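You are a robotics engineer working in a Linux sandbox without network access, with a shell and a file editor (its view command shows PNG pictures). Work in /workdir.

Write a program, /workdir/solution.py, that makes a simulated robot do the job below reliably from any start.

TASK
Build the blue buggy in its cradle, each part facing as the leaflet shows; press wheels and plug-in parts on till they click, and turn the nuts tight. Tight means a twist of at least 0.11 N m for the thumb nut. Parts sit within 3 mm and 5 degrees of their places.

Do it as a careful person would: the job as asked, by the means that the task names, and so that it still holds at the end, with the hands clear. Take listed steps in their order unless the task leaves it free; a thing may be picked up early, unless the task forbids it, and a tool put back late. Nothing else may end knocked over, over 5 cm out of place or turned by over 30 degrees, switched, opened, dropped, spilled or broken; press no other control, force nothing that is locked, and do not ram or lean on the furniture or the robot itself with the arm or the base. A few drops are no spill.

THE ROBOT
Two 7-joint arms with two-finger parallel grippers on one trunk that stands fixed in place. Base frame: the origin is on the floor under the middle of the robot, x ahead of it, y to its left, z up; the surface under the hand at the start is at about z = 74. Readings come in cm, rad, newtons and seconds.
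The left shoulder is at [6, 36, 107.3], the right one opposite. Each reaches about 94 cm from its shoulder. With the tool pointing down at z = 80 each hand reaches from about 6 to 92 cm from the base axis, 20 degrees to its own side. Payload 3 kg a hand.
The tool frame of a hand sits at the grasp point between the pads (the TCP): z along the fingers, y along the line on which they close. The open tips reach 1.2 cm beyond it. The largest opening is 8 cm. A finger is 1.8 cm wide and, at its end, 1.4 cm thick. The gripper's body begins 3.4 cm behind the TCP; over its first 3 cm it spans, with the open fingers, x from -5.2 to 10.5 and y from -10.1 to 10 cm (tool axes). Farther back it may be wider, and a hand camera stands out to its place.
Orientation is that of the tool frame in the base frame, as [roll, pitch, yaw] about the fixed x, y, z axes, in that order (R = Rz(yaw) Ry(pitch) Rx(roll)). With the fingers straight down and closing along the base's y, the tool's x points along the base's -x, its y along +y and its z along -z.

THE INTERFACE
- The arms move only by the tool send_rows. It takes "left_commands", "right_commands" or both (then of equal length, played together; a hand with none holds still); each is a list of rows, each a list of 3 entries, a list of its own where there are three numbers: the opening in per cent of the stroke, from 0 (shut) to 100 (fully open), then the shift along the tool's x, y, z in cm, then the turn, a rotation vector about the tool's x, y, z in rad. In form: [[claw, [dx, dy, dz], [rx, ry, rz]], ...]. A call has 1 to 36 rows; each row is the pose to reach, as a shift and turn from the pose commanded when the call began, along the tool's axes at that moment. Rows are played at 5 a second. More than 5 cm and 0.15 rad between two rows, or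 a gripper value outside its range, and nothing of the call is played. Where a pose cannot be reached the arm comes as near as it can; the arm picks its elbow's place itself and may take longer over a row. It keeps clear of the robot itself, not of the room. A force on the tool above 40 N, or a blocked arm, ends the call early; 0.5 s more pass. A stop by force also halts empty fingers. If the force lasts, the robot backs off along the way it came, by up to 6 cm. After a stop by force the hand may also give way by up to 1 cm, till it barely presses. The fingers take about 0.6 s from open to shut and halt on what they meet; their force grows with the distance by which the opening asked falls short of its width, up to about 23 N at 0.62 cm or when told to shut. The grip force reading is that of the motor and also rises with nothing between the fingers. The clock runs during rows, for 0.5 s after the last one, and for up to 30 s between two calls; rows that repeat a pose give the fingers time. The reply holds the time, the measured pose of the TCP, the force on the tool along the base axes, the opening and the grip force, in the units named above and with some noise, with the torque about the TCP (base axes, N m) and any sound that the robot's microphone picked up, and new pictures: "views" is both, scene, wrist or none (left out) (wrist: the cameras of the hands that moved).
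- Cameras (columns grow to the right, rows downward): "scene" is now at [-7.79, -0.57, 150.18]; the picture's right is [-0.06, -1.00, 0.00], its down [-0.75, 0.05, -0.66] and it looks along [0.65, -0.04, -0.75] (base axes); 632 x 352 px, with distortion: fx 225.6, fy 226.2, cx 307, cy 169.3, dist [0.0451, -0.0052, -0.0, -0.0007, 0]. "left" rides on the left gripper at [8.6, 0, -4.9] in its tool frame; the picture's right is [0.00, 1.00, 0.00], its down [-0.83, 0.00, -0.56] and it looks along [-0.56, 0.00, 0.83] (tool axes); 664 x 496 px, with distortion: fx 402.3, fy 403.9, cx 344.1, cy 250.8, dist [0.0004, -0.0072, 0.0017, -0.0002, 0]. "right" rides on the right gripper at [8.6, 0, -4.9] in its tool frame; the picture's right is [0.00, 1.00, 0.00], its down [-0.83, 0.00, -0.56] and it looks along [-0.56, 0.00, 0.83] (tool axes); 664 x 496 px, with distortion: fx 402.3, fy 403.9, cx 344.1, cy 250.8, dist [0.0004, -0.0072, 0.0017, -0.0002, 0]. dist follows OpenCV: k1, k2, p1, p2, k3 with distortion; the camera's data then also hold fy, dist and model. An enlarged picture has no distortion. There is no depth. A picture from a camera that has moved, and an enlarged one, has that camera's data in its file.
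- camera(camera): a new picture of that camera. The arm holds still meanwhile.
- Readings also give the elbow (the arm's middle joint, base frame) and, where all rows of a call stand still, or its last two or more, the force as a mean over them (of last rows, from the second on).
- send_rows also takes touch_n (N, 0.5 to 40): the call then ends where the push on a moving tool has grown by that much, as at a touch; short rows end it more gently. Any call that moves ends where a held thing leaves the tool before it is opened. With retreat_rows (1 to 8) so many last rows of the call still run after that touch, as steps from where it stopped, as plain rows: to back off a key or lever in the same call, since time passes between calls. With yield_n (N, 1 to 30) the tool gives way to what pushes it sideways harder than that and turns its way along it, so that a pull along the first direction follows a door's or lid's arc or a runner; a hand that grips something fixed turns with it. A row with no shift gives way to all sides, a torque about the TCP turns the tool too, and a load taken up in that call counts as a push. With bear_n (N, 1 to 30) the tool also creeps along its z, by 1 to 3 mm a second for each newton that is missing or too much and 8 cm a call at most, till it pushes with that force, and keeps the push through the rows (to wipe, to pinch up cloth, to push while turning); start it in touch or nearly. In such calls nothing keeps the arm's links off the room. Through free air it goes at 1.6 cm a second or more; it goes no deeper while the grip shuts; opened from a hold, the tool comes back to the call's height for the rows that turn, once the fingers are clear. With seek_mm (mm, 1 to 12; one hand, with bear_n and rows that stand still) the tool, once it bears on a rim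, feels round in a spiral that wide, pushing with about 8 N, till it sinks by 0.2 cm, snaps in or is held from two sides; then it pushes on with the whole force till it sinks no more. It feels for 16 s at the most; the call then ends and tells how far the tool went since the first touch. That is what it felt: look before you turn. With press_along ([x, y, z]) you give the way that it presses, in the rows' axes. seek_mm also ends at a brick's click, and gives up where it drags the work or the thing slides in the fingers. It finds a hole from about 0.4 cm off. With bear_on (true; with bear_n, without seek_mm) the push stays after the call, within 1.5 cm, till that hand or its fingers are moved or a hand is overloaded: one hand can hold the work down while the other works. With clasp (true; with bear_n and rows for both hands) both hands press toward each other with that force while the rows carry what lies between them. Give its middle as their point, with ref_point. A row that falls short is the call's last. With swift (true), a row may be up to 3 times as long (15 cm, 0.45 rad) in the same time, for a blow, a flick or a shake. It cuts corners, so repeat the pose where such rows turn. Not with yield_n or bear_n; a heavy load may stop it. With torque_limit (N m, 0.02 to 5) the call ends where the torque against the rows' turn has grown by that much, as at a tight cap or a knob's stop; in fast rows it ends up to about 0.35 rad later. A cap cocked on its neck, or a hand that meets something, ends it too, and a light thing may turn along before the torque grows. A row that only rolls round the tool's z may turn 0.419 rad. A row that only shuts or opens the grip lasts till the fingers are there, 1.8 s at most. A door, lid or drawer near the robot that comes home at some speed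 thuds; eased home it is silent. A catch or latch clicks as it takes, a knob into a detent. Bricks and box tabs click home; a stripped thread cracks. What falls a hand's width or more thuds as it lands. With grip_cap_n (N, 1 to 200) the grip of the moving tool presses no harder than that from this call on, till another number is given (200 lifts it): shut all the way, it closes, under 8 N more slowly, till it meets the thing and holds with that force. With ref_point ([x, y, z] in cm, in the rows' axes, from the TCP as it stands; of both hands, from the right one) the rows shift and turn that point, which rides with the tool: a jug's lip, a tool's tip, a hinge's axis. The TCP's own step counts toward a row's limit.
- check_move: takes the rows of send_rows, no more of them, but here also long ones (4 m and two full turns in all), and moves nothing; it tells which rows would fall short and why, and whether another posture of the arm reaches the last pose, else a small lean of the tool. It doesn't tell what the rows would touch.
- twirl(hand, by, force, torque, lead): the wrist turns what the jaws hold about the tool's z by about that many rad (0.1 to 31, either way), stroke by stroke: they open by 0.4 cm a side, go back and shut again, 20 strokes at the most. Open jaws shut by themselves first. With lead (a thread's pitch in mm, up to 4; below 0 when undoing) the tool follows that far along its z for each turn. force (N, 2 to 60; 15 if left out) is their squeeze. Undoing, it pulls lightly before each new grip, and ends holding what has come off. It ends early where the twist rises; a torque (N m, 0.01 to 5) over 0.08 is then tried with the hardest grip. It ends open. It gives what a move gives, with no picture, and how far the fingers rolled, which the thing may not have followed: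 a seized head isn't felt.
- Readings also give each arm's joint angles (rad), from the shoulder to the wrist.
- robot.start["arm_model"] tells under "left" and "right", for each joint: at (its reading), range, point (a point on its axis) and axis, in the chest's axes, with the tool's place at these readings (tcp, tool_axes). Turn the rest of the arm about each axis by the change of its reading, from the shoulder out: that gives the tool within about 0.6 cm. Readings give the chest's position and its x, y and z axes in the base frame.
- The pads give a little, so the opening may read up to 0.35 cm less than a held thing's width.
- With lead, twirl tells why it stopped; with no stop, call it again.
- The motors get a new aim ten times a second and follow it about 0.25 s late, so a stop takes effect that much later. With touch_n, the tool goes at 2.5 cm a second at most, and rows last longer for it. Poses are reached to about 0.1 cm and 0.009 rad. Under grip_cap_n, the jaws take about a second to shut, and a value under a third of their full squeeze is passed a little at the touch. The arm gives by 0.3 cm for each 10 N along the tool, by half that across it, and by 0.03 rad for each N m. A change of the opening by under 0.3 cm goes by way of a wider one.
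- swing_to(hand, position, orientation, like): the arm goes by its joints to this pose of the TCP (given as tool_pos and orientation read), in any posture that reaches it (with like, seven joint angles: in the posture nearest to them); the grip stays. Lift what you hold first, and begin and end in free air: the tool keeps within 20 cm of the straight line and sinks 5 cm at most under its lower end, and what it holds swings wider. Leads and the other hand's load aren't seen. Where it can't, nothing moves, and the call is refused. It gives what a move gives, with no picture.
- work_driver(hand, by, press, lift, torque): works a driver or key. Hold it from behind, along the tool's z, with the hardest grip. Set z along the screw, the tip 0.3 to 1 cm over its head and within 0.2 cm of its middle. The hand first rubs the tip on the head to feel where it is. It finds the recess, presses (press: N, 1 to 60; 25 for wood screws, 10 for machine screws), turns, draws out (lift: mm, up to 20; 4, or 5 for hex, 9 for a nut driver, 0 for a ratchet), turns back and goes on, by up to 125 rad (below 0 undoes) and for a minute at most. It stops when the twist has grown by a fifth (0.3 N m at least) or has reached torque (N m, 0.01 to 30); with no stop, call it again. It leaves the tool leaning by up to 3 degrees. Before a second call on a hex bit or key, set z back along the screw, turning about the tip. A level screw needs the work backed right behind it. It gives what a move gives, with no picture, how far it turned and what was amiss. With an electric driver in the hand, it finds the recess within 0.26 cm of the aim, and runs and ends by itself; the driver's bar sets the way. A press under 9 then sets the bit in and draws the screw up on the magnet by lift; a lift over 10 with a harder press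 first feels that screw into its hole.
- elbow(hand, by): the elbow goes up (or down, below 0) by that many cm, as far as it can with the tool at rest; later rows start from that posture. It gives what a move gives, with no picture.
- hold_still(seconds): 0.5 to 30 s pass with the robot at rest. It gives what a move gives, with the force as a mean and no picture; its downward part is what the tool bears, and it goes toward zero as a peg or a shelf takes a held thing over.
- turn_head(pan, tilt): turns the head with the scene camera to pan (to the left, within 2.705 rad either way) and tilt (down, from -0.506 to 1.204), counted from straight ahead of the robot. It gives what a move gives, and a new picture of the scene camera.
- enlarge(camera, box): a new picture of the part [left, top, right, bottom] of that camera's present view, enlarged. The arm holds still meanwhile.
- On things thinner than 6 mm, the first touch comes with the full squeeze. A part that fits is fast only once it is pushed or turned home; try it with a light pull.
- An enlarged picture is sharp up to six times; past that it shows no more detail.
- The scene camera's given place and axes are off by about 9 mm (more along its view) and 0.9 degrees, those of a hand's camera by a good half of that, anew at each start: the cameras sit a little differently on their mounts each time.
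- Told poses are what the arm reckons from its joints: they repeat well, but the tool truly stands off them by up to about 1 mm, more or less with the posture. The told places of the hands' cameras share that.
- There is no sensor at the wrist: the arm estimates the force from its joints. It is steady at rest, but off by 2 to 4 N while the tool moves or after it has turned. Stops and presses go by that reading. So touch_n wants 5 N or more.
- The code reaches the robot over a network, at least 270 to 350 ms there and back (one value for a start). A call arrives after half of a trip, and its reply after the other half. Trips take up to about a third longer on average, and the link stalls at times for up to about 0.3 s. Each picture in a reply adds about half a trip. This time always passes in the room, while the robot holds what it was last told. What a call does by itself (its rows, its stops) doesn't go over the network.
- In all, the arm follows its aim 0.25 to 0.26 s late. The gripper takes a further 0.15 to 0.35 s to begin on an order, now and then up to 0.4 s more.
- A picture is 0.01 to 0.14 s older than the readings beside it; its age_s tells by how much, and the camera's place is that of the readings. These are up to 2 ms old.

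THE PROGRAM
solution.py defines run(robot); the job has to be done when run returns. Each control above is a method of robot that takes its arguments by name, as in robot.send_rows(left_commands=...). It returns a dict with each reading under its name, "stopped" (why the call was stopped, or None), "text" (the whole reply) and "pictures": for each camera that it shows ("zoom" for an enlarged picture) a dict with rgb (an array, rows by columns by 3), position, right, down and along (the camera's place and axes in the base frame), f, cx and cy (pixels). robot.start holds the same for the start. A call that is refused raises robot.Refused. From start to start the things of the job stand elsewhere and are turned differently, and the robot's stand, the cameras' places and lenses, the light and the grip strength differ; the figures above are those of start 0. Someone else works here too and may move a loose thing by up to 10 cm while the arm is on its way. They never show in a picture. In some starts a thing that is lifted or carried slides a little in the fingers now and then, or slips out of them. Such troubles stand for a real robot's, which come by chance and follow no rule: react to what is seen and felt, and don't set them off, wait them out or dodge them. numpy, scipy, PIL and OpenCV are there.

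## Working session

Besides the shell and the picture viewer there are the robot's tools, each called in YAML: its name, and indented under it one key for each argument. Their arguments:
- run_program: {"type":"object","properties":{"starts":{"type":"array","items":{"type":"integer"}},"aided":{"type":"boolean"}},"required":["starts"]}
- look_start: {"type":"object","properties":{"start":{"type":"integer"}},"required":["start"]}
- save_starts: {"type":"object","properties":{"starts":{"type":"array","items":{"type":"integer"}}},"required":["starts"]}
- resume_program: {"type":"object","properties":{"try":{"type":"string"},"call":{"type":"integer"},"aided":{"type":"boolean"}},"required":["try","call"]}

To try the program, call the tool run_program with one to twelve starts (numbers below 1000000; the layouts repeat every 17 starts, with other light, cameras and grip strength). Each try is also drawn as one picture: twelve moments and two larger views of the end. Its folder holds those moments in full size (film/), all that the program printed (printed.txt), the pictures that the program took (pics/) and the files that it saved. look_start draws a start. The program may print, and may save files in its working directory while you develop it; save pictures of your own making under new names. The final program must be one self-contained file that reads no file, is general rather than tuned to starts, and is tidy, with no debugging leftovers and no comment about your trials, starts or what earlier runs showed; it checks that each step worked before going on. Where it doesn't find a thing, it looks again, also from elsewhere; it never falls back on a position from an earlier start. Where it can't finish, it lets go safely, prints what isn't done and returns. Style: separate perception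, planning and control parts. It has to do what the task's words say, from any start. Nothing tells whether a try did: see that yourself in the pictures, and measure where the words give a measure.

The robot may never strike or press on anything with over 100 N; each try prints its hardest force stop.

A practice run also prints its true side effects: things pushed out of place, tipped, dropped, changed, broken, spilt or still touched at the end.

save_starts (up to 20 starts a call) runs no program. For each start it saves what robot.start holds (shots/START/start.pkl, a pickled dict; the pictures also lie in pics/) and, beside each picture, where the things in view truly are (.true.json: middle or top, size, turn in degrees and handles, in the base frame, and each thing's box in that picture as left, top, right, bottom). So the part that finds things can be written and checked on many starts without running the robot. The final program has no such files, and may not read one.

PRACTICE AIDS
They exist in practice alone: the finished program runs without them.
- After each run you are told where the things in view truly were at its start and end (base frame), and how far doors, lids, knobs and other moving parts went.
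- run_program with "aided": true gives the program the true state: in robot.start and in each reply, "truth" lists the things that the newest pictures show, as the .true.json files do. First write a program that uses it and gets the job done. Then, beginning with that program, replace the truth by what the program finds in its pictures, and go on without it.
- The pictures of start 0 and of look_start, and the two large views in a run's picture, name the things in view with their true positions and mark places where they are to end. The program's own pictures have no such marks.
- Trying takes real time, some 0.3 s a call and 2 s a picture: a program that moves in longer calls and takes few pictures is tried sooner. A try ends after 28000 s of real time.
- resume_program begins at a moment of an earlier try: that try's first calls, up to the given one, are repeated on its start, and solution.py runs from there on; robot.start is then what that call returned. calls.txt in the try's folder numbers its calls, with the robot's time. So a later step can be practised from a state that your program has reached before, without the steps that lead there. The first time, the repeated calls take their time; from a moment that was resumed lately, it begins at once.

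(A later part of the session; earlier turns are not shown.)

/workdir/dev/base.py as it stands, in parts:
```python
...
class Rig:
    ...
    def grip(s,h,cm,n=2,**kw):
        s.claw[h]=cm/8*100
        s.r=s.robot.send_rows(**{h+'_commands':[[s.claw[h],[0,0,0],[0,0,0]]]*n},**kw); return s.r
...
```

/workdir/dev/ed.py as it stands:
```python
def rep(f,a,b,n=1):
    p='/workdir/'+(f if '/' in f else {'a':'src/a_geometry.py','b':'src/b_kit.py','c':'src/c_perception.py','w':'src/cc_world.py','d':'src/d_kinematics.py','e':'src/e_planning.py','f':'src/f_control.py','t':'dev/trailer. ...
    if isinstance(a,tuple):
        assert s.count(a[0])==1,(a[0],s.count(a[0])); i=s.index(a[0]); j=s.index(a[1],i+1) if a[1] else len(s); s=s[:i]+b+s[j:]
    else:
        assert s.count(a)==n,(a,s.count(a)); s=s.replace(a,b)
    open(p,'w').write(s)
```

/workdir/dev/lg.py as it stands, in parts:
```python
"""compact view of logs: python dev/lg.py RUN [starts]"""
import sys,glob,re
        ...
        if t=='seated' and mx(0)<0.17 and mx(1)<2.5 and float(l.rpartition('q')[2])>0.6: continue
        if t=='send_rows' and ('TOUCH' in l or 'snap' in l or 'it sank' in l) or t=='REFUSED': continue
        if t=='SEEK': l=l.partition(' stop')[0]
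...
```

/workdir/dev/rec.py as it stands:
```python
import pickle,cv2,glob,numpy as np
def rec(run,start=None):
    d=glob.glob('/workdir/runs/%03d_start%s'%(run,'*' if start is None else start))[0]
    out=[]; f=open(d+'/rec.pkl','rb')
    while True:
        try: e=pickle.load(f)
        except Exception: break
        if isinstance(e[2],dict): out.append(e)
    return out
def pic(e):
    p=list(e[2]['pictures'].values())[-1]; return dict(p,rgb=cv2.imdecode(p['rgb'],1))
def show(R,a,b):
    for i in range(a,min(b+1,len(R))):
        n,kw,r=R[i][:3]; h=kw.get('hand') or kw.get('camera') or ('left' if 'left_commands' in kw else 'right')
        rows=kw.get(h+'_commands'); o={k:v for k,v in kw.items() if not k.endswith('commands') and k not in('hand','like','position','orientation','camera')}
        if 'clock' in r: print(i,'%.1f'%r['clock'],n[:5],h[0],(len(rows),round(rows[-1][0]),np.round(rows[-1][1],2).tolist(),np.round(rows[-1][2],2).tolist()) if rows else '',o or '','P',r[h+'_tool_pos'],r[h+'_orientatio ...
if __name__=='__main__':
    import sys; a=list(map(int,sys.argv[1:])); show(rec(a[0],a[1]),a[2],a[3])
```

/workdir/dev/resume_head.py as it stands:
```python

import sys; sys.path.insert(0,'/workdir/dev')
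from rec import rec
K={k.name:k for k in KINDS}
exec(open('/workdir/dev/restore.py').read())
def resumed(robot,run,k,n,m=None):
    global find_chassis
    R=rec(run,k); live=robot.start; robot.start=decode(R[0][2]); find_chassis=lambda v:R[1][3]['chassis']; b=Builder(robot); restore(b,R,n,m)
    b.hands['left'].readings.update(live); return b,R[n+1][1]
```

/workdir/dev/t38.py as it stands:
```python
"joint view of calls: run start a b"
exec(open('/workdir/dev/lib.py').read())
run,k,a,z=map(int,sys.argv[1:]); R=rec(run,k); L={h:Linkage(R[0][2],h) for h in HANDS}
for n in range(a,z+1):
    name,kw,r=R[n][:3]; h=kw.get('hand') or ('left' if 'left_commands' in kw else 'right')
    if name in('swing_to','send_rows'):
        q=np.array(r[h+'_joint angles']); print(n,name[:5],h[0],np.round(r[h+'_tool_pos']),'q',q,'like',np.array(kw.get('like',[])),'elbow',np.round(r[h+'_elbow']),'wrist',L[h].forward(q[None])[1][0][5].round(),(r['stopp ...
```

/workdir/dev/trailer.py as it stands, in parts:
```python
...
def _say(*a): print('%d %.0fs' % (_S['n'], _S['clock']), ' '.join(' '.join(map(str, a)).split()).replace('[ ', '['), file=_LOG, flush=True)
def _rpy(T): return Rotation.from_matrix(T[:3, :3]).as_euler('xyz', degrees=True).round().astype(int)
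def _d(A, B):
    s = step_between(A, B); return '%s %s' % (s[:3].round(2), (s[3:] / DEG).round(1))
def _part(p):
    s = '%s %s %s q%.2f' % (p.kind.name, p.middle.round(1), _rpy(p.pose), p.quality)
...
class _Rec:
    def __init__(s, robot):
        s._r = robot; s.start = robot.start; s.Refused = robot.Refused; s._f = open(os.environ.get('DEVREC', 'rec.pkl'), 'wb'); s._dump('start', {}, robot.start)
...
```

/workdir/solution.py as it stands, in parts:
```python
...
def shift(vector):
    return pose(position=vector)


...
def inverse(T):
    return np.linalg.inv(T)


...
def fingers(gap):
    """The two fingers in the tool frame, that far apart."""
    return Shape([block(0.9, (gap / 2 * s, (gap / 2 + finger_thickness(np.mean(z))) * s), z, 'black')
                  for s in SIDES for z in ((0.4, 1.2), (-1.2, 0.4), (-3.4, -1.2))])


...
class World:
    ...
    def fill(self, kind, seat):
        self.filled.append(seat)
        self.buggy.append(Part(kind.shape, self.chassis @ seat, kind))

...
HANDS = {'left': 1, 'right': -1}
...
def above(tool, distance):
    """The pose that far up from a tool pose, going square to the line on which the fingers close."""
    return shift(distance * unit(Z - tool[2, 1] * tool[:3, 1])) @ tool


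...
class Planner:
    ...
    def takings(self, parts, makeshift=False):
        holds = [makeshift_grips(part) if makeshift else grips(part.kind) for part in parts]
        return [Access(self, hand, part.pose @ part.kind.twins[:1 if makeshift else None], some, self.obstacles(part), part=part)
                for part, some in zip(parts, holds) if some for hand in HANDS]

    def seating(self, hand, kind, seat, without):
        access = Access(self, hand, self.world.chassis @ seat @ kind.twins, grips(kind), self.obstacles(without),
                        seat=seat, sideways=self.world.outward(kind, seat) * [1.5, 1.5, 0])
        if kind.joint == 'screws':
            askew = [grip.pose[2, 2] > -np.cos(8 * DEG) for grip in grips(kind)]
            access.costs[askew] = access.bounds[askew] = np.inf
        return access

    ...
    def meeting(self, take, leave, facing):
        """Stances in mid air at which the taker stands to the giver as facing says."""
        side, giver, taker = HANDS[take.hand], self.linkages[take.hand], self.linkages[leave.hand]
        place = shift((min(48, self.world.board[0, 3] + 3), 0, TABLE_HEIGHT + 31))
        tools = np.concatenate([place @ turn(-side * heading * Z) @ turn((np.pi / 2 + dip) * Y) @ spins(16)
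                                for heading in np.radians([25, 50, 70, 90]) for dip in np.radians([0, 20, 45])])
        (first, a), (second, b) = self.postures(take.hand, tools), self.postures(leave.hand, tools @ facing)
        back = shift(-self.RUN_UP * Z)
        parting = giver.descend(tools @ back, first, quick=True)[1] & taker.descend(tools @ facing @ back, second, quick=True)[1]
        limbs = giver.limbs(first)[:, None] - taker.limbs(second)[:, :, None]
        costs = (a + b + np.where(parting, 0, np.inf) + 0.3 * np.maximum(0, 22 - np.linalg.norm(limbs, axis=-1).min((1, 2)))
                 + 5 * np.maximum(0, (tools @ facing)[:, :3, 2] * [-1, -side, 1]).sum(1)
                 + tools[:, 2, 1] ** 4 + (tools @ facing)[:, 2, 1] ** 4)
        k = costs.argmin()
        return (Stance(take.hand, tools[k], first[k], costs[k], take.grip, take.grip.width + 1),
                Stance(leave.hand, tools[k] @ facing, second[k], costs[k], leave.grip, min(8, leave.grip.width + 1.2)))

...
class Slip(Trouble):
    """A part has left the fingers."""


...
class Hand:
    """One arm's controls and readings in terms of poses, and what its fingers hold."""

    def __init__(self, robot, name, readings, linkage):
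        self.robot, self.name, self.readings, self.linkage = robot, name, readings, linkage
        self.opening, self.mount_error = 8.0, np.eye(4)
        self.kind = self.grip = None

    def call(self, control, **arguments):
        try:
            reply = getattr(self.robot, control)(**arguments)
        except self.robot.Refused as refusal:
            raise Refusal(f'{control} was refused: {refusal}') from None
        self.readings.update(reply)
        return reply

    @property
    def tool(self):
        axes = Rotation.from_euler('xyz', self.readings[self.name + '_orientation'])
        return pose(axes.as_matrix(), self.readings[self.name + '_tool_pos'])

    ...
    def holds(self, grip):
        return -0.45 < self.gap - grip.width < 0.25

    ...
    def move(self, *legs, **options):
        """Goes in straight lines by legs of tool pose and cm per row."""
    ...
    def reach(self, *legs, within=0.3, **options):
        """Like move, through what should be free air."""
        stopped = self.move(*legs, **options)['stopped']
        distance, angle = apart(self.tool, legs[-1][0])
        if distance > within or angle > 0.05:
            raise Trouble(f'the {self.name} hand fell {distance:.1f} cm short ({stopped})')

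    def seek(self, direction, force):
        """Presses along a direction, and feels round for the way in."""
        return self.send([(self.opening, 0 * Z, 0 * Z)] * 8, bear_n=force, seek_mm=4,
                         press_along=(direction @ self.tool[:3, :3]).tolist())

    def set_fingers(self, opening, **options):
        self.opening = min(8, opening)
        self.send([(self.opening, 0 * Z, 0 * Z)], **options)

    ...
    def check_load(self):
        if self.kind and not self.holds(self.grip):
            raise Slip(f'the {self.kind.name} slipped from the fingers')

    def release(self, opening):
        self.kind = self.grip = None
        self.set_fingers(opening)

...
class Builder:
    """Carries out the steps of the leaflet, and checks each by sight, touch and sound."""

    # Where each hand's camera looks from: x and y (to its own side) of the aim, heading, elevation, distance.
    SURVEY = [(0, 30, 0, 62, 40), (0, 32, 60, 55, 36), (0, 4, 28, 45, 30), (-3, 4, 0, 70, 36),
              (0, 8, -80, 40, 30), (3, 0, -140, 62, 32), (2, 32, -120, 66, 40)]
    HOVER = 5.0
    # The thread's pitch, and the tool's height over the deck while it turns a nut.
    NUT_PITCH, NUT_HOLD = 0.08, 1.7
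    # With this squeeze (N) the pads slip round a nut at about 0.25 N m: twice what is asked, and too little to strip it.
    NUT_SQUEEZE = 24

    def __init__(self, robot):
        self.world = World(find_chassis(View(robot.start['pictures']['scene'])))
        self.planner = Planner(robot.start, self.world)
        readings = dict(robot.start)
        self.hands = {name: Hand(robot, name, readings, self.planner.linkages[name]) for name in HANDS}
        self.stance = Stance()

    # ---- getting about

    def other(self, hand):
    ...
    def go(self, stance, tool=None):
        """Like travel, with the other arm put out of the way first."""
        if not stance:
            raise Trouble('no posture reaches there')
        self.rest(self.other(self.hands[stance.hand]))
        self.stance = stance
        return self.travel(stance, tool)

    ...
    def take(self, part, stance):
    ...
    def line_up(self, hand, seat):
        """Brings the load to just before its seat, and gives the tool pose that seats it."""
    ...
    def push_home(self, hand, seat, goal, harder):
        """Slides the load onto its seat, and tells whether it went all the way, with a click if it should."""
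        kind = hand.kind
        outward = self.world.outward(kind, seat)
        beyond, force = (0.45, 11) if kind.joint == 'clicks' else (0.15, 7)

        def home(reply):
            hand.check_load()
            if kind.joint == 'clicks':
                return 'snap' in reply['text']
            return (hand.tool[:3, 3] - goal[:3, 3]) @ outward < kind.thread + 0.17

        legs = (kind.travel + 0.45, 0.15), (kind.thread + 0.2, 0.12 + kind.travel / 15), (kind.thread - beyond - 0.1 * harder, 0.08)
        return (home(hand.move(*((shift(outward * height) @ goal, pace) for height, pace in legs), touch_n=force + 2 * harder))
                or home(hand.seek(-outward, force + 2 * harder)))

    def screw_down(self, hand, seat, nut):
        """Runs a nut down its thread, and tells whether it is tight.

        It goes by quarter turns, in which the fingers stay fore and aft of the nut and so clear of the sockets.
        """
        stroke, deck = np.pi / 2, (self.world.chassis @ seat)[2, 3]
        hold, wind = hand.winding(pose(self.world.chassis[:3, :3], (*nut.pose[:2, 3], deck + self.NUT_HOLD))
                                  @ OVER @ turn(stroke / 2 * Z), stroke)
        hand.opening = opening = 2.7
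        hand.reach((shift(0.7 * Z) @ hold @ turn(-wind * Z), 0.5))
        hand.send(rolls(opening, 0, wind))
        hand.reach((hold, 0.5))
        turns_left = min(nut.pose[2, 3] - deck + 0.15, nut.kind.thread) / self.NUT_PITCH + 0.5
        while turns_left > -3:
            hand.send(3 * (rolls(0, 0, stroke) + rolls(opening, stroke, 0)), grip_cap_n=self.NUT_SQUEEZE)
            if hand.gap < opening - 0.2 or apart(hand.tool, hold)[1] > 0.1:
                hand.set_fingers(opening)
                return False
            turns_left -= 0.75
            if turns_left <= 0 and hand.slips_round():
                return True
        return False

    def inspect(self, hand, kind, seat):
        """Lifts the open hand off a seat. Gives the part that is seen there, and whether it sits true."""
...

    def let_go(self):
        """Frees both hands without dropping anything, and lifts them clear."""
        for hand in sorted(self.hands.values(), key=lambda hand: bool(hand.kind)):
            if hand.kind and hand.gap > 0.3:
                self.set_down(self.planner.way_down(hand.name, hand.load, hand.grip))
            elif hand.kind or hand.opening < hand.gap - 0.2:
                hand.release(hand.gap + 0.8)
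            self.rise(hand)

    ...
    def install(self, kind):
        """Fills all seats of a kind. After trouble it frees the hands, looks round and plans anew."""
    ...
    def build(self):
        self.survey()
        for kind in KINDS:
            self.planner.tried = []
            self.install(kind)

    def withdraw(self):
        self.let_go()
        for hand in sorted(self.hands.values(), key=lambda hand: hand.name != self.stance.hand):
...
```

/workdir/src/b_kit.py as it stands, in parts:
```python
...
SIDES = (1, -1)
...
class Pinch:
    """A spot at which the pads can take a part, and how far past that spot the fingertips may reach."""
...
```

resume_program:
  try: "026_start46"
  call: 354
  aided: true

```text
start 46: the program ran to its end; ended at 1099 s after 34 calls; force stops 0; side effects: rv computer is still touched; picture: runs/028_start46/film.png
truly, at the start (base frame, cm): drive motor middle [46.6, 9.4, 76.9], turned 5.0 degrees; drive motor middle [46.6, -17.3, 76.9], turned 175.0 degrees; buggy battery middle [70.4, 35.0, 75.6], turned -165.0 degrees; deck spacer middle [38.6, 23.3, 77.7], turned -162.0 degrees; deck spacer middle [36.0, 8.1, 75.9], turned 147.0 degrees; deck spacer middle [38.6, 13.8, 77.7], turned -76.0 degrees; deck spacer middle [64.6, -9.2, 77.7], turned 18.0 degrees; upper deck middle [60.0, -19.0, 77.4], turned -90.0 degrees; drive wheel middle [46.4, 34.3, 74.7], turned -40.0 degrees; drive wheel middle [65.6, -39.8, 75.4], turned -108.0 degrees; thumb nut middle [51.7, 27.7, 76.4], turned -65.0 degrees; thumb nut middle [59.2, 33.7, 74.6], turned -64.0 degrees; thumb nut middle [40.5, -1.6, 76.4], turned -15.0 degrees; thumb nut middle [66.0, -5.8, 76.4], turned 100.0 degrees; computer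 board middle [40.7, -39.4, 76.3], turned -42.0 degrees; driver board middle [60.1, -28.7, 76.9], turned -70.0 degrees
truly, at the end (base frame, cm): drive motor middle [52.4, 0.2, 80.7], turned 82.0 degrees; deck spacer middle [47.1, -7.4, 81.5], turned -112.0 degrees; deck spacer middle [47.3, -0.1, 81.5], turned -71.0 degrees; deck spacer middle [58.9, -0.4, 81.5], turned -26.0 degrees; upper deck middle [53.0, -3.9, 83.4], turned -92.0 degrees; drive wheel middle [50.4, 1.7, 80.7], turned 178.0 degrees; drive wheel middle [50.1, -9.4, 80.7], turned 179.0 degrees; thumb nut middle [58.9, -0.4, 84.3], turned -122.0 degrees; thumb nut middle [47.1, -7.4, 84.4], turned -116.0 degrees; thumb nut middle [47.3, -0.2, 84.3], turned 20.0 degrees; thumb nut middle [58.7, -7.6, 84.4], turned -56.0 degrees; computer board middle [54.0, -4.0, 85.3], turned -92.0 degrees; driver board middle [53.6, -4.0, 86.8], turned -92.0 degrees; range finder middle [69.1, -30.2, 77.2], turned -47.0 degrees; light bar middle [39.1, 3.2, 76.6], turned -103.0 degrees; light bar middle [63.7, 17.4, 76.6], turned 168.0 degrees
```

```bash
cd /workdir; cat runs/028*/log.txt | cut -c1-150
```

```text
1 1022s send_rows None heard: snap, pop F [0.7, -2.5, 9.0]
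1 1022s push snap, pop [53.49 -4.04 86.97] [0.7 -2.5 9. ] 1.52 37.9
2 1024s harder None [53.53 -4. 86.96] [-2.2 -3.7 16.2] 1.52 37.6
3 1027s harder None [53.55 -3.99 86.95] [-2. -3.7 19.8] 1.52 37.6
5 1031s pull None [53.48 -4.05 87.28] [1. -0.4 -2.4] 1.52 38.5
6 1033s pull None [53.47 -4.05 87.77] [-0.5 0.2 -0.4] 1.52 38.1
7 1035s pull None [53.46 -4.07 88.17] [-0.6 -0.5 -0.5] 1.52 38.3
8 1035s [('upp', 82.2), ('com', 85.3), ('dri', 86.8)]
13 1048s again None [53.55 -4.03 86.93] [-3.4 -0.8 8.8] 1.52 37.5
14 1050s pull None [53.5 -4.04 86.95] [-0.9 -0.1 -0.4] 1.52 37.4
15 1053s pull None [53.54 -4.02 87.74] [0.1 -1.3 -1.3] 1.52 38.1
16 1055s pull None [53.57 -4.04 88.11] [-1.6 -0.6 -2.4] 1.52 38.4
17 1055s [('upp', 82.2), ('com', 85.3), ('dri', 86.8)]
19 1062s send_rows stopped in row 17 (right hand): TOUCH F [1.6, -1.6, 2.0]
19 1062s again None [53.49 -4.08 86.98] [1.6 -1.6 2. ] 1.52 38.0
24 1071s send_rows None heard: snap F [-0.5, -2.0, 1.3]
25 1073s comp None [53.54 -4.03 85.27] [-3.4 -1.8 10.4] 4.14 17.6
26 1076s pull None [53.53 -4.11 85.65] [0.9 0.1 -5.9] 4.14 18.2
27 1080s pull None [53.57 -4.02 86.98] [1. -1.6 -6.6] 4.14 18.1
28 1085s pull None [53.5 -4.07 88.22] [0.2 -2.2 -5.1] 4.14 18.2
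29 1085s [('upp', 85.1), ('com', 87.1), ('dri', 88.6)]
30 1091s comp None [53.55 -3.99 85.27] [-1.6 -3.7 8.4] 4.14 17.8
31 1093s pull None [53.55 -4. 85.27] [1.2 -2. -0.5] 4.14 18.4
32 1096s pull None [53.5 -3.98 86.07] [0.5 -2.1 -4.3] 4.14 17.8
33 1098s pull None [53.58 -4.02 86.45] [0. -0.9 -6.6] 4.14 17.8
34 1098s [('upp', 83.4), ('com', 85.3), ('dri', 86.8)]
34 1098s END real 214s cpu 1s
```

```bash
cd /workdir
cat > /tmp/e8.py <<'EOF'
import sys; sys.path.insert(0,'/workdir/dev')
from ed import rep
rep('f',"""    def __init__(self, robot, name, readings, linkage):
        self.robot, self.name, self.readings, self.linkage = robot, name, readings, linkage
""","""    def __init__(self, robot, name, linkage, readings, sounds):
        self.robot, self.name, self.linkage, self.readings, self.sounds = robot, name, linkage, readings, sounds
""")
rep('f',"        self.readings.update(reply)\n","        self.readings.update(reply)\n        self.sounds.update((reply.get('heard') or '').split(', '))\n")
rep('f',"""        readings = dict(robot.start)
        self.hands = {name: Hand(robot, name, readings, self.planner.linkages[name]) for name in HANDS}
""","""        readings, self.sounds = dict(robot.start), set()
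        self.hands = {name: Hand(robot, name, self.planner.linkages[name], readings, self.sounds) for name in HANDS}
""")
rep('f',"""        if self.kind and not self.holds(self.grip):
            raise Slip(f'the {self.kind.name} slipped from the fingers')
""","""        if self.kind and (self.gap < 0.3 or not self.holds(self.grip)):
            self.grip = replace(self.grip, width=round(self.gap, 1))
            raise Slip(f'the {self.kind.name} slipped in the fingers')
""")
rep('f','"""A part has left the fingers."""','"""A part has left the fingers, or has tipped over between them."""')
rep('f',("        beyond, force = (0.45, 11)","    def screw_down"),'''        beyond, force, squeeze = (0.45, 11, self.PLUG_SQUEEZE) if kind.joint == 'clicks' else (0.15, 7, 200)
        legs = (kind.travel + 0.45, 0.15), (kind.thread + 0.2, 0.12 + kind.travel / 15), (kind.thread - beyond - 0.1 * harder, 0.08)

        def home():
            hand.check_load()
            if kind.joint == 'clicks':
                return 'snap' in self.sounds
            return (hand.tool[:3, 3] - goal[:3, 3]) @ outward < kind.thread + 0.17

        self.sounds.discard('snap')
        hand.move(*((shift(outward * height) @ goal, pace) for height, pace in legs), touch_n=force + 2 * harder, grip_cap_n=squeeze)
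        if not home():
            hand.seek(-outward, force + 2 * harder)
        return home()

''')
rep('f',"    NUT_SQUEEZE = 24\n","""    NUT_SQUEEZE = 24
    # With this squeeze (N) a part can follow its catch as it clicks, and does not pull out what it is plugged into.
    PLUG_SQUEEZE = 18
""")
rep('f',"    def let_go(self):",'''    def press_again(self, part):
        """Pinches a part that is on the buggy, and presses it home."""
        stance = self.planner.hold_on(part)
        outward = self.world.outward(part.kind, inverse(self.world.chassis) @ part.pose)
        hand = self.go(stance, above(stance.tool, self.HOVER))
        hand.set_fingers(stance.opening)
        hand.reach((above(stance.tool, 3), 2), (stance.tool, 0.5), touch_n=8)
        hand.set_fingers(0, grip_cap_n=self.PLUG_SQUEEZE)
        hand.move((shift(-0.45 * outward) @ stance.tool, 0.08), touch_n=11)
        hand.release(stance.opening)
        self.inspect(hand, part.kind, inverse(self.world.chassis) @ part.pose)

    def mend(self):
        """After a pop, presses the parts that had clicked till the loose one clicks again. The last but one is likeliest."""
        parts = [part for part in self.world.buggy[:0:-1] if part.kind.joint == 'clicks']
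        for part in 2 * (parts[1::-1] + parts[2:]):
            self.sounds.clear()
            try:
                self.press_again(part)
            except Trouble:
                self.let_go()
            if 'snap' in self.sounds and 'pop' not in self.sounds:
                return
        print('Something popped loose, and was not heard to click again.')

    def let_go(self):''')
rep('f',"            self.install(kind)\n","            self.install(kind)\n            if 'pop' in self.sounds:\n                self.mend()\n")
rep('e',"    def seating(self",'''    def hold_on(self, part):
        """The easiest stance in which a hand holds a part where it is."""
        stances = [take.best(k) for take in self.takings([part]) for k in np.argsort(take.bounds)[:40]]
        return min(stances, key=lambda stance: stance.cost + stance.grip.cost if stance else np.inf)

    def seating(self''')
rep('e',"for dip in np.radians([0, 20, 45])","for dip in np.radians([4, 22, 45])")
rep('dev/lg.py',"        if t=='send_rows' and ('TOUCH'","        if t=='send_rows' and not re.search('pop|thud|crack',l) and ('TOUCH'")
EOF
python /tmp/e8.py; cat > /tmp/x.py <<'EOF'
def _run(robot):
    b,kw=resumed(robot,26,46,354,355); h=b.hands['right']; k=K['driver']; seat=k.seats[0]
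    b.PLUG_SQUEEZE=200
    goal=b.line_up(h,seat); b.push_home(h,seat,goal,0); h.release(2.5); b.inspect(h,k,seat); b.world.fill(k,seat); b.PLUG_SQUEEZE=18
    _say(b.sounds); b.mend()
    for p in b.world.buggy[-4:]:
        _say(p.kind.name); b.press_again(p)
EOF
cat src/*.py dev/trailer.py dev/resume_head.py /tmp/x.py > solution.py; python -m py_compile solution.py
```

```text
(no output)
```

resume_program:
  try: "026_start46"
  call: 354
  aided: true

```text
start 46: the program ran to its end; ended at 1089 s after 29 calls; force stops 0; side effects: none; picture: runs/029_start46/film.png
truly, at the start (base frame, cm): drive motor middle [46.6, 9.4, 76.9], turned 5.0 degrees; drive motor middle [46.6, -17.3, 76.9], turned 175.0 degrees; buggy battery middle [70.4, 35.0, 75.6], turned -165.0 degrees; deck spacer middle [38.6, 23.3, 77.7], turned -162.0 degrees; deck spacer middle [36.0, 8.1, 75.9], turned 147.0 degrees; deck spacer middle [38.6, 13.8, 77.7], turned -76.0 degrees; deck spacer middle [64.6, -9.2, 77.7], turned 18.0 degrees; upper deck middle [60.0, -19.0, 77.4], turned -90.0 degrees; drive wheel middle [46.4, 34.3, 74.7], turned -40.0 degrees; drive wheel middle [65.6, -39.8, 75.4], turned -108.0 degrees; thumb nut middle [51.7, 27.7, 76.4], turned -65.0 degrees; thumb nut middle [59.2, 33.7, 74.6], turned -64.0 degrees; thumb nut middle [40.5, -1.6, 76.4], turned -15.0 degrees; thumb nut middle [66.0, -5.8, 76.4], turned 100.0 degrees; computer board middle [40.7, -39.4, 76.3], turned -42.0 degrees; driver board middle [60.1, -28.7, 76.9], turned -70.0 degrees
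truly, at the end (base frame, cm): deck spacer middle [47.1, -7.4, 80.3], turned -112.0 degrees; deck spacer middle [47.3, -0.2, 80.3], turned -71.0 degrees; upper deck middle [53.0, -4.0, 82.2], turned -91.0 degrees; drive wheel middle [50.3, 1.7, 79.5], turned 178.0 degrees; drive wheel middle [50.0, -9.5, 79.5], turned 179.0 degrees; thumb nut middle [58.8, -0.5, 83.2], turned -122.0 degrees; thumb nut middle [47.1, -7.4, 83.2], turned -115.0 degrees; thumb nut middle [47.2, -0.2, 83.2], turned 20.0 degrees; thumb nut middle [58.7, -7.7, 83.2], turned -56.0 degrees; computer board middle [54.0, -4.0, 84.1], turned -91.0 degrees; driver board middle [53.6, -4.0, 85.7], turned -92.0 degrees; light bar middle [39.1, 3.2, 76.6], turned -103.0 degrees; lower deck middle [53.0, -3.9, 80.1], turned -91.0 degrees; grey project board middle [54.0, -4.0, 76.2], turned -90.0 degrees; buggy leaflet middle [84.5, -3.1, 87.3], turned -85.0 degrees
CRASH
```

```bash
cd /workdir; cat runs/029*/log.txt | cut -c1-150; python dev/rec.py 26 47 418 428 | cut -c1-200;  awk '$1>=407' runs/026_start47/log.txt | cut -c1-150 | head -14; python dev/rec.py 26 36 268 277 | cut -c1-200; python dev/t38.py 26 36 268 277
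```

```text
1 0s held [0.01 0.01 -0.01] [0. -0.2 -0.1] q [0.86 0.87] err [0.09 -0.03 -0.02]
1 0s buggy 0.72 [-0. 0.04 0.11] [0. 0. -1.5] True
2 1023s send_rows None heard: snap, pop F [0.6, -4.2, 9.4]
2 1023s push True [0.02 0.02 -0. ] [-0.4 -0.1 -0.1] dF [0.5 -5.4 9.2]
5 1027s buggy 0.74 [-0.01 0.03 0.07] [0. 0. -1.4] True
5 1027s seated driver [-0.01 -0.02 0.03] [-0. -0.4 -0.3] q0.98
5 1027s {'', 'snap', 'pop'}
10 1039s send_rows stopped in row 6 (right hand): TOUCH heard: snap F [0.4, -0.6, -0.2]
13 1043s buggy 0.77 [0.01 0.07 0.06] [0.1 0.1 -1.4] True
13 1043s seated computer [0.03 -0.02 -0.04] [-0.9 -0.1 -0.1] q0.67
13 1043s wheel
20 1067s send_rows stopped in row 7 (left hand): TOUCH F [2.6, -0.9, -0.3]
23 1070s buggy 0.82 [-0.05 0.05 0.14] [0. 0. -1.9] True
23 1070s seated wheel [-0. 0.03 -0.02] [0.3 -0. 0.3] q0.76
23 1070s wheel
29 1089s send_rows stopped in row 6 (right hand): TOUCH F [0.1, 2.2, -2.7]
29 1089s TROUBLE the right hand fell 3.0 cm short (stopped in row 6 (right hand): the force on the tool changed by as much as was asked; the commanded
Traceback (most recent call last):
  File "solution.py", line 2297, in run
    try: _run(_Rec(robot))
         ~~~~^^^^^^^^^^^^^
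  File "solution.py", line 2316, in _run
    _say(p.kind.name); b.press_again(p)
                       ~~~~~~~~~~~~~^^^
  File "solution.py", line 2127, in press_again
    hand.reach((above(stance.tool, 3), 2), (stance.tool, 0.5), touch_n=8)
    ~~~~~~~~~~^^^^^^^^^^^^^^^^^^^^^^^^^^^^^^^^^^^^^^^^^^^^^^^^^^^^^^^^^^^
  File "solution.py", line 1718, in reach
    raise Trouble(f'the {self.name} hand fell {distance:.1f} cm short ({stopped})')
<run_path>.Trouble: the right hand fell 3.0 cm short (stopped in row 6 (right hand): the force on the tool changed by as much as was asked; the comman
29 1089s END real 96s cpu 6s
418 1138.2 swing l   P [45.69, 6.16, 115.22] [-2.649, 0.063, 3.004] F [2.7, 0.3, 2.6] T -0.11 g 2.74 0.0 
419 1143.5 send_ l (15, 34, [0.0, 0.07, 10.99], [-0.0, 0.0, -0.01]) {'touch_n': 8} P [45.59, 1.05, 105.54] [-2.65, 0.058, 3.011] F [0.3, -0.6, 0.7] T 0.07 g 2.74 0.1 
420 1145.0 send_ l (1, 0, [0.0, 0.0, 0.0], [0.0, 0.0, 0.0]) {'grip_cap_n': 200} P [45.58, 1.05, 105.5] [-2.651, 0.059, 3.006] F [-1.2, -1.7, 0.2] T -0.06 g 1.41 40.5 
421 1146.5 send_ r (1, 68, [0.0, 0.0, 0.0], [0.0, 0.0, 0.0])  P [46.02, -0.04, 104.92] [2.042, -0.73, 2.819] F [-0.5, -3.1, -7.2] T -0.52 g 5.4 0.1 
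422 1148.9 send_ r (8, 68, [0.0, 0.0, -11.0], [-0.0, 0.0, -0.0])  P [45.97, -10.41, 108.61] [2.042, -0.729, 2.817] F [-0.6, -3.6, -6.6] T -0.55 g 5.4 0.1 
423 1152.0 swing r   P [30.92, -47.04, 118.04] [3.14, 0.002, -3.141] F [0.1, -1.8, -1.0] T -0.51 g 5.4 0.1 
424 1154.0 swing l   P [31.96, 7.67, 88.25] [3.138, -0.785, 2.623] F [0.4, -1.7, 1.0] T 0.02 g 0.84 41.3 
425 1155.1 swing l   P [31.93, 7.67, 88.23] [3.14, -0.785, 2.617] F [-0.3, -2.5, 2.1] T -0.07 g 0.84 40.6 
426 1156.2 swing l   P [31.93, 7.67, 88.23] [3.14, -0.785, 2.617] F [-0.1, -2.5, 1.9] T -0.07 g 0.84 40.9 
427 1157.3 swing l   P [31.93, 7.67, 88.23] [3.14, -0.785, 2.617] F [-0.2, -2.6, 2.1] T -0.08 g 0.84 41.3 
428 1158.4 swing l   P [31.93, 7.67, 88.23] [3.14, -0.785, 2.617] F [0.1, -2.5, 1.9] T -0.06 g 0.84 41.2 
407 1113s examine sensor [50.7 -48.1 74.8] [173 90 91] q0.94 2 moved 0.14 0.01
407 1113s PLAN sensor [50.7 -48.1 74.8] [173 90 91] q0.94 | r lean11 w4.4 c1.6 | l lean45 w1.5 c1.9 [-5.7 0. ] HANDOVER 2s
410 1121s confirm True sensor [50.7 -48.1 74.8] [175 90 93] q0.94 [-0.04 0.02 0.01] [0.1 0. 0. ] q [1. 0.97]
412 1126s gap 4.29 41.2
416 1134s held [0.05 0.07 0.03] [0. -0.6 0. ] q [1.03 1.05]
420 1145s gap 1.41 40.5
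422 1149s TROUBLE the sensor slipped from the fingers
424 1154s TROUBLE the sensor slipped from the fingers
425 1155s TROUBLE the sensor slipped from the fingers
426 1156s TROUBLE the sensor slipped from the fingers
427 1157s TROUBLE the sensor slipped from the fingers
428 1158s TROUBLE the sensor slipped from the fingers
429 1160s TROUBLE the sensor slipped from the fingers
430 1161s TROUBLE the sensor slipped from the fingers
269 772.4 send_ l (8, 42, [-0.16, 0.59, 4.93], [-0.12, 0.17, -0.03]) {'touch_n': 8} P [24.81, 30.21, 75.52] [3.141, -0.197, 0.342] F [-1.6, 1.8, 1.1] T -0.17 g 3.38 0.1 
270 773.6 send_ l (1, 0, [0.0, 0.0, 0.0], [0.0, 0.0, 0.0]) {'grip_cap_n': 200} P [24.8, 30.21, 75.53] [3.141, -0.197, 0.341] F [-1.7, 2.0, 0.9] T -0.01 g 1.86 37.0 
271 775.4 send_ l (5, 0, [1.52, 0.0, -7.63], [-0.0, -0.0, 0.0])  P [24.8, 30.15, 79.24] [3.141, -0.197, 0.342] F [-1.3, 0.9, -2.5] T -0.14 g 1.86 37.0 
272 777.6 send_ l (4, 0, [0.84, 0.0, -4.2], [0.12, -0.17, 0.02])  P [24.81, 30.2, 83.53] [-3.014, -0.028, 0.328] F [-0.8, 0.5, -1.1] T -0.29 g 1.86 37.2 
273 780.3 swing l   P [34.84, 23.77, 80.77] [3.009, -0.208, 0.876] F [-0.8, -1.3, -1.3] T -0.01 g 1.86 36.9 
274 782.1 swing l   P [43.69, 22.96, 80.76] [2.843, -0.229, 1.498] F [-1.4, -1.4, -2.3] T 0.12 g 1.86 36.6 
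275 785.4 swing l   P [46.11, 22.95, 83.37] [-3.138, -0.195, 2.618] F [-1.5, -1.2, -5.8] T 0.3 g 0.0 28.7 stopped (left hand): the held thing left the tool; the comma
276 786.8 send_ l (1, 10, [0.0, 0.0, 0.0], [0.0, 0.0, 0.0])  P [46.11, 22.96, 83.36] [-3.138, -0.195, 2.618] F [-1.9, -1.4, -5.7] T 0.19 g 0.81 0.1 
277 789.8 swing l   P [30.98, 47.03, 118.05] [-3.14, 0.003, 3.141] F [-2.6, -2.3, -8.2] T 0.49 g 0.81 0.0 
269 send_ l [25. 30. 76.] q [ 0.6   0.27 -0.28  2.87 -2.81  0.15  0.35] like [] elbow [ 20.  29. 136.] wrist [30. 29. 97.] 
270 send_ l [25. 30. 76.] q [ 0.6   0.27 -0.28  2.87 -2.81  0.15  0.34] like [] elbow [ 20.  29. 136.] wrist [30. 29. 97.] 
271 send_ l [25. 30. 79.] q [ 0.89  0.08 -0.74  2.96 -2.5   0.07 -0.15] like [] elbow [ 16.  33. 138.] wrist [ 29.  33. 101.] 
272 send_ l [25. 30. 84.] q [ 1.72  0.34 -1.48  2.82 -2.55 -0.39  0.  ] like [] elbow [ 13.  24. 137.] wrist [ 33.  30. 104.] 
273 swing l [35. 24. 81.] q [ 1.37  0.29 -1.12  2.76 -1.89 -0.13 -0.08] like [ 1.37  0.3  -1.11  2.75 -1.93 -0.14 -0.03] elbow [ 16.  25. 137.] wrist [ 35.  29. 103.] 
274 swing l [44. 23. 81.] q [ 0.98  0.26 -0.71  2.67 -1.33  0.12 -0.05] like [ 1.01  0.26 -0.74  2.67 -1.31  0.12 -0.07] elbow [ 18.  27. 136.] wrist [ 37.  28. 102.] 
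275 swing l [46. 23. 83.] q [ 0.29  0.19  0.02  2.52 -0.07  0.62 -0.14] like [ 0.31  0.19  0.01  2.52 -0.07  0.63 -0.14] elbow [ 19.  32. 137.] wrist [ 42.  24. 105.] ng left the too
276 send_ l [46. 23. 83.] q [ 0.29  0.19  0.02  2.52 -0.07  0.62 -0.14] like [] elbow [ 19.  32. 137.] wrist [ 42.  24. 105.] 
277 swing l [ 31.  47. 118.] q [-0.41 -0.93 -0.    2.56  0.    1.51 -0.41] like [-0.41 -0.93 -0.    2.56  0.    1.51 -0.41] elbow [-13.  28. 133.] wrist [ 23.  44. 139.] 
```

```bash
cd /workdir; cat > /tmp/e9.py <<'EOF'
import sys; sys.path.insert(0,'/workdir/dev')
from ed import rep
rep('b',"(0.65, 0.4)), Pinch((-0.3, 0, 2), X, 1.5, (0.7,), 0.6)],","(0.65, 0.4))] + [Pinch((-0.3, s, 1.9), X, 1.5, (0.55,), 0.6) for s in SIDES],")
EOF
python /tmp/e9.py; python -c "
import cv2; print(cv2.imread('/workdir/dev/leaflet.png').shape)"
```

```text
(1400, 1850, 3)
```

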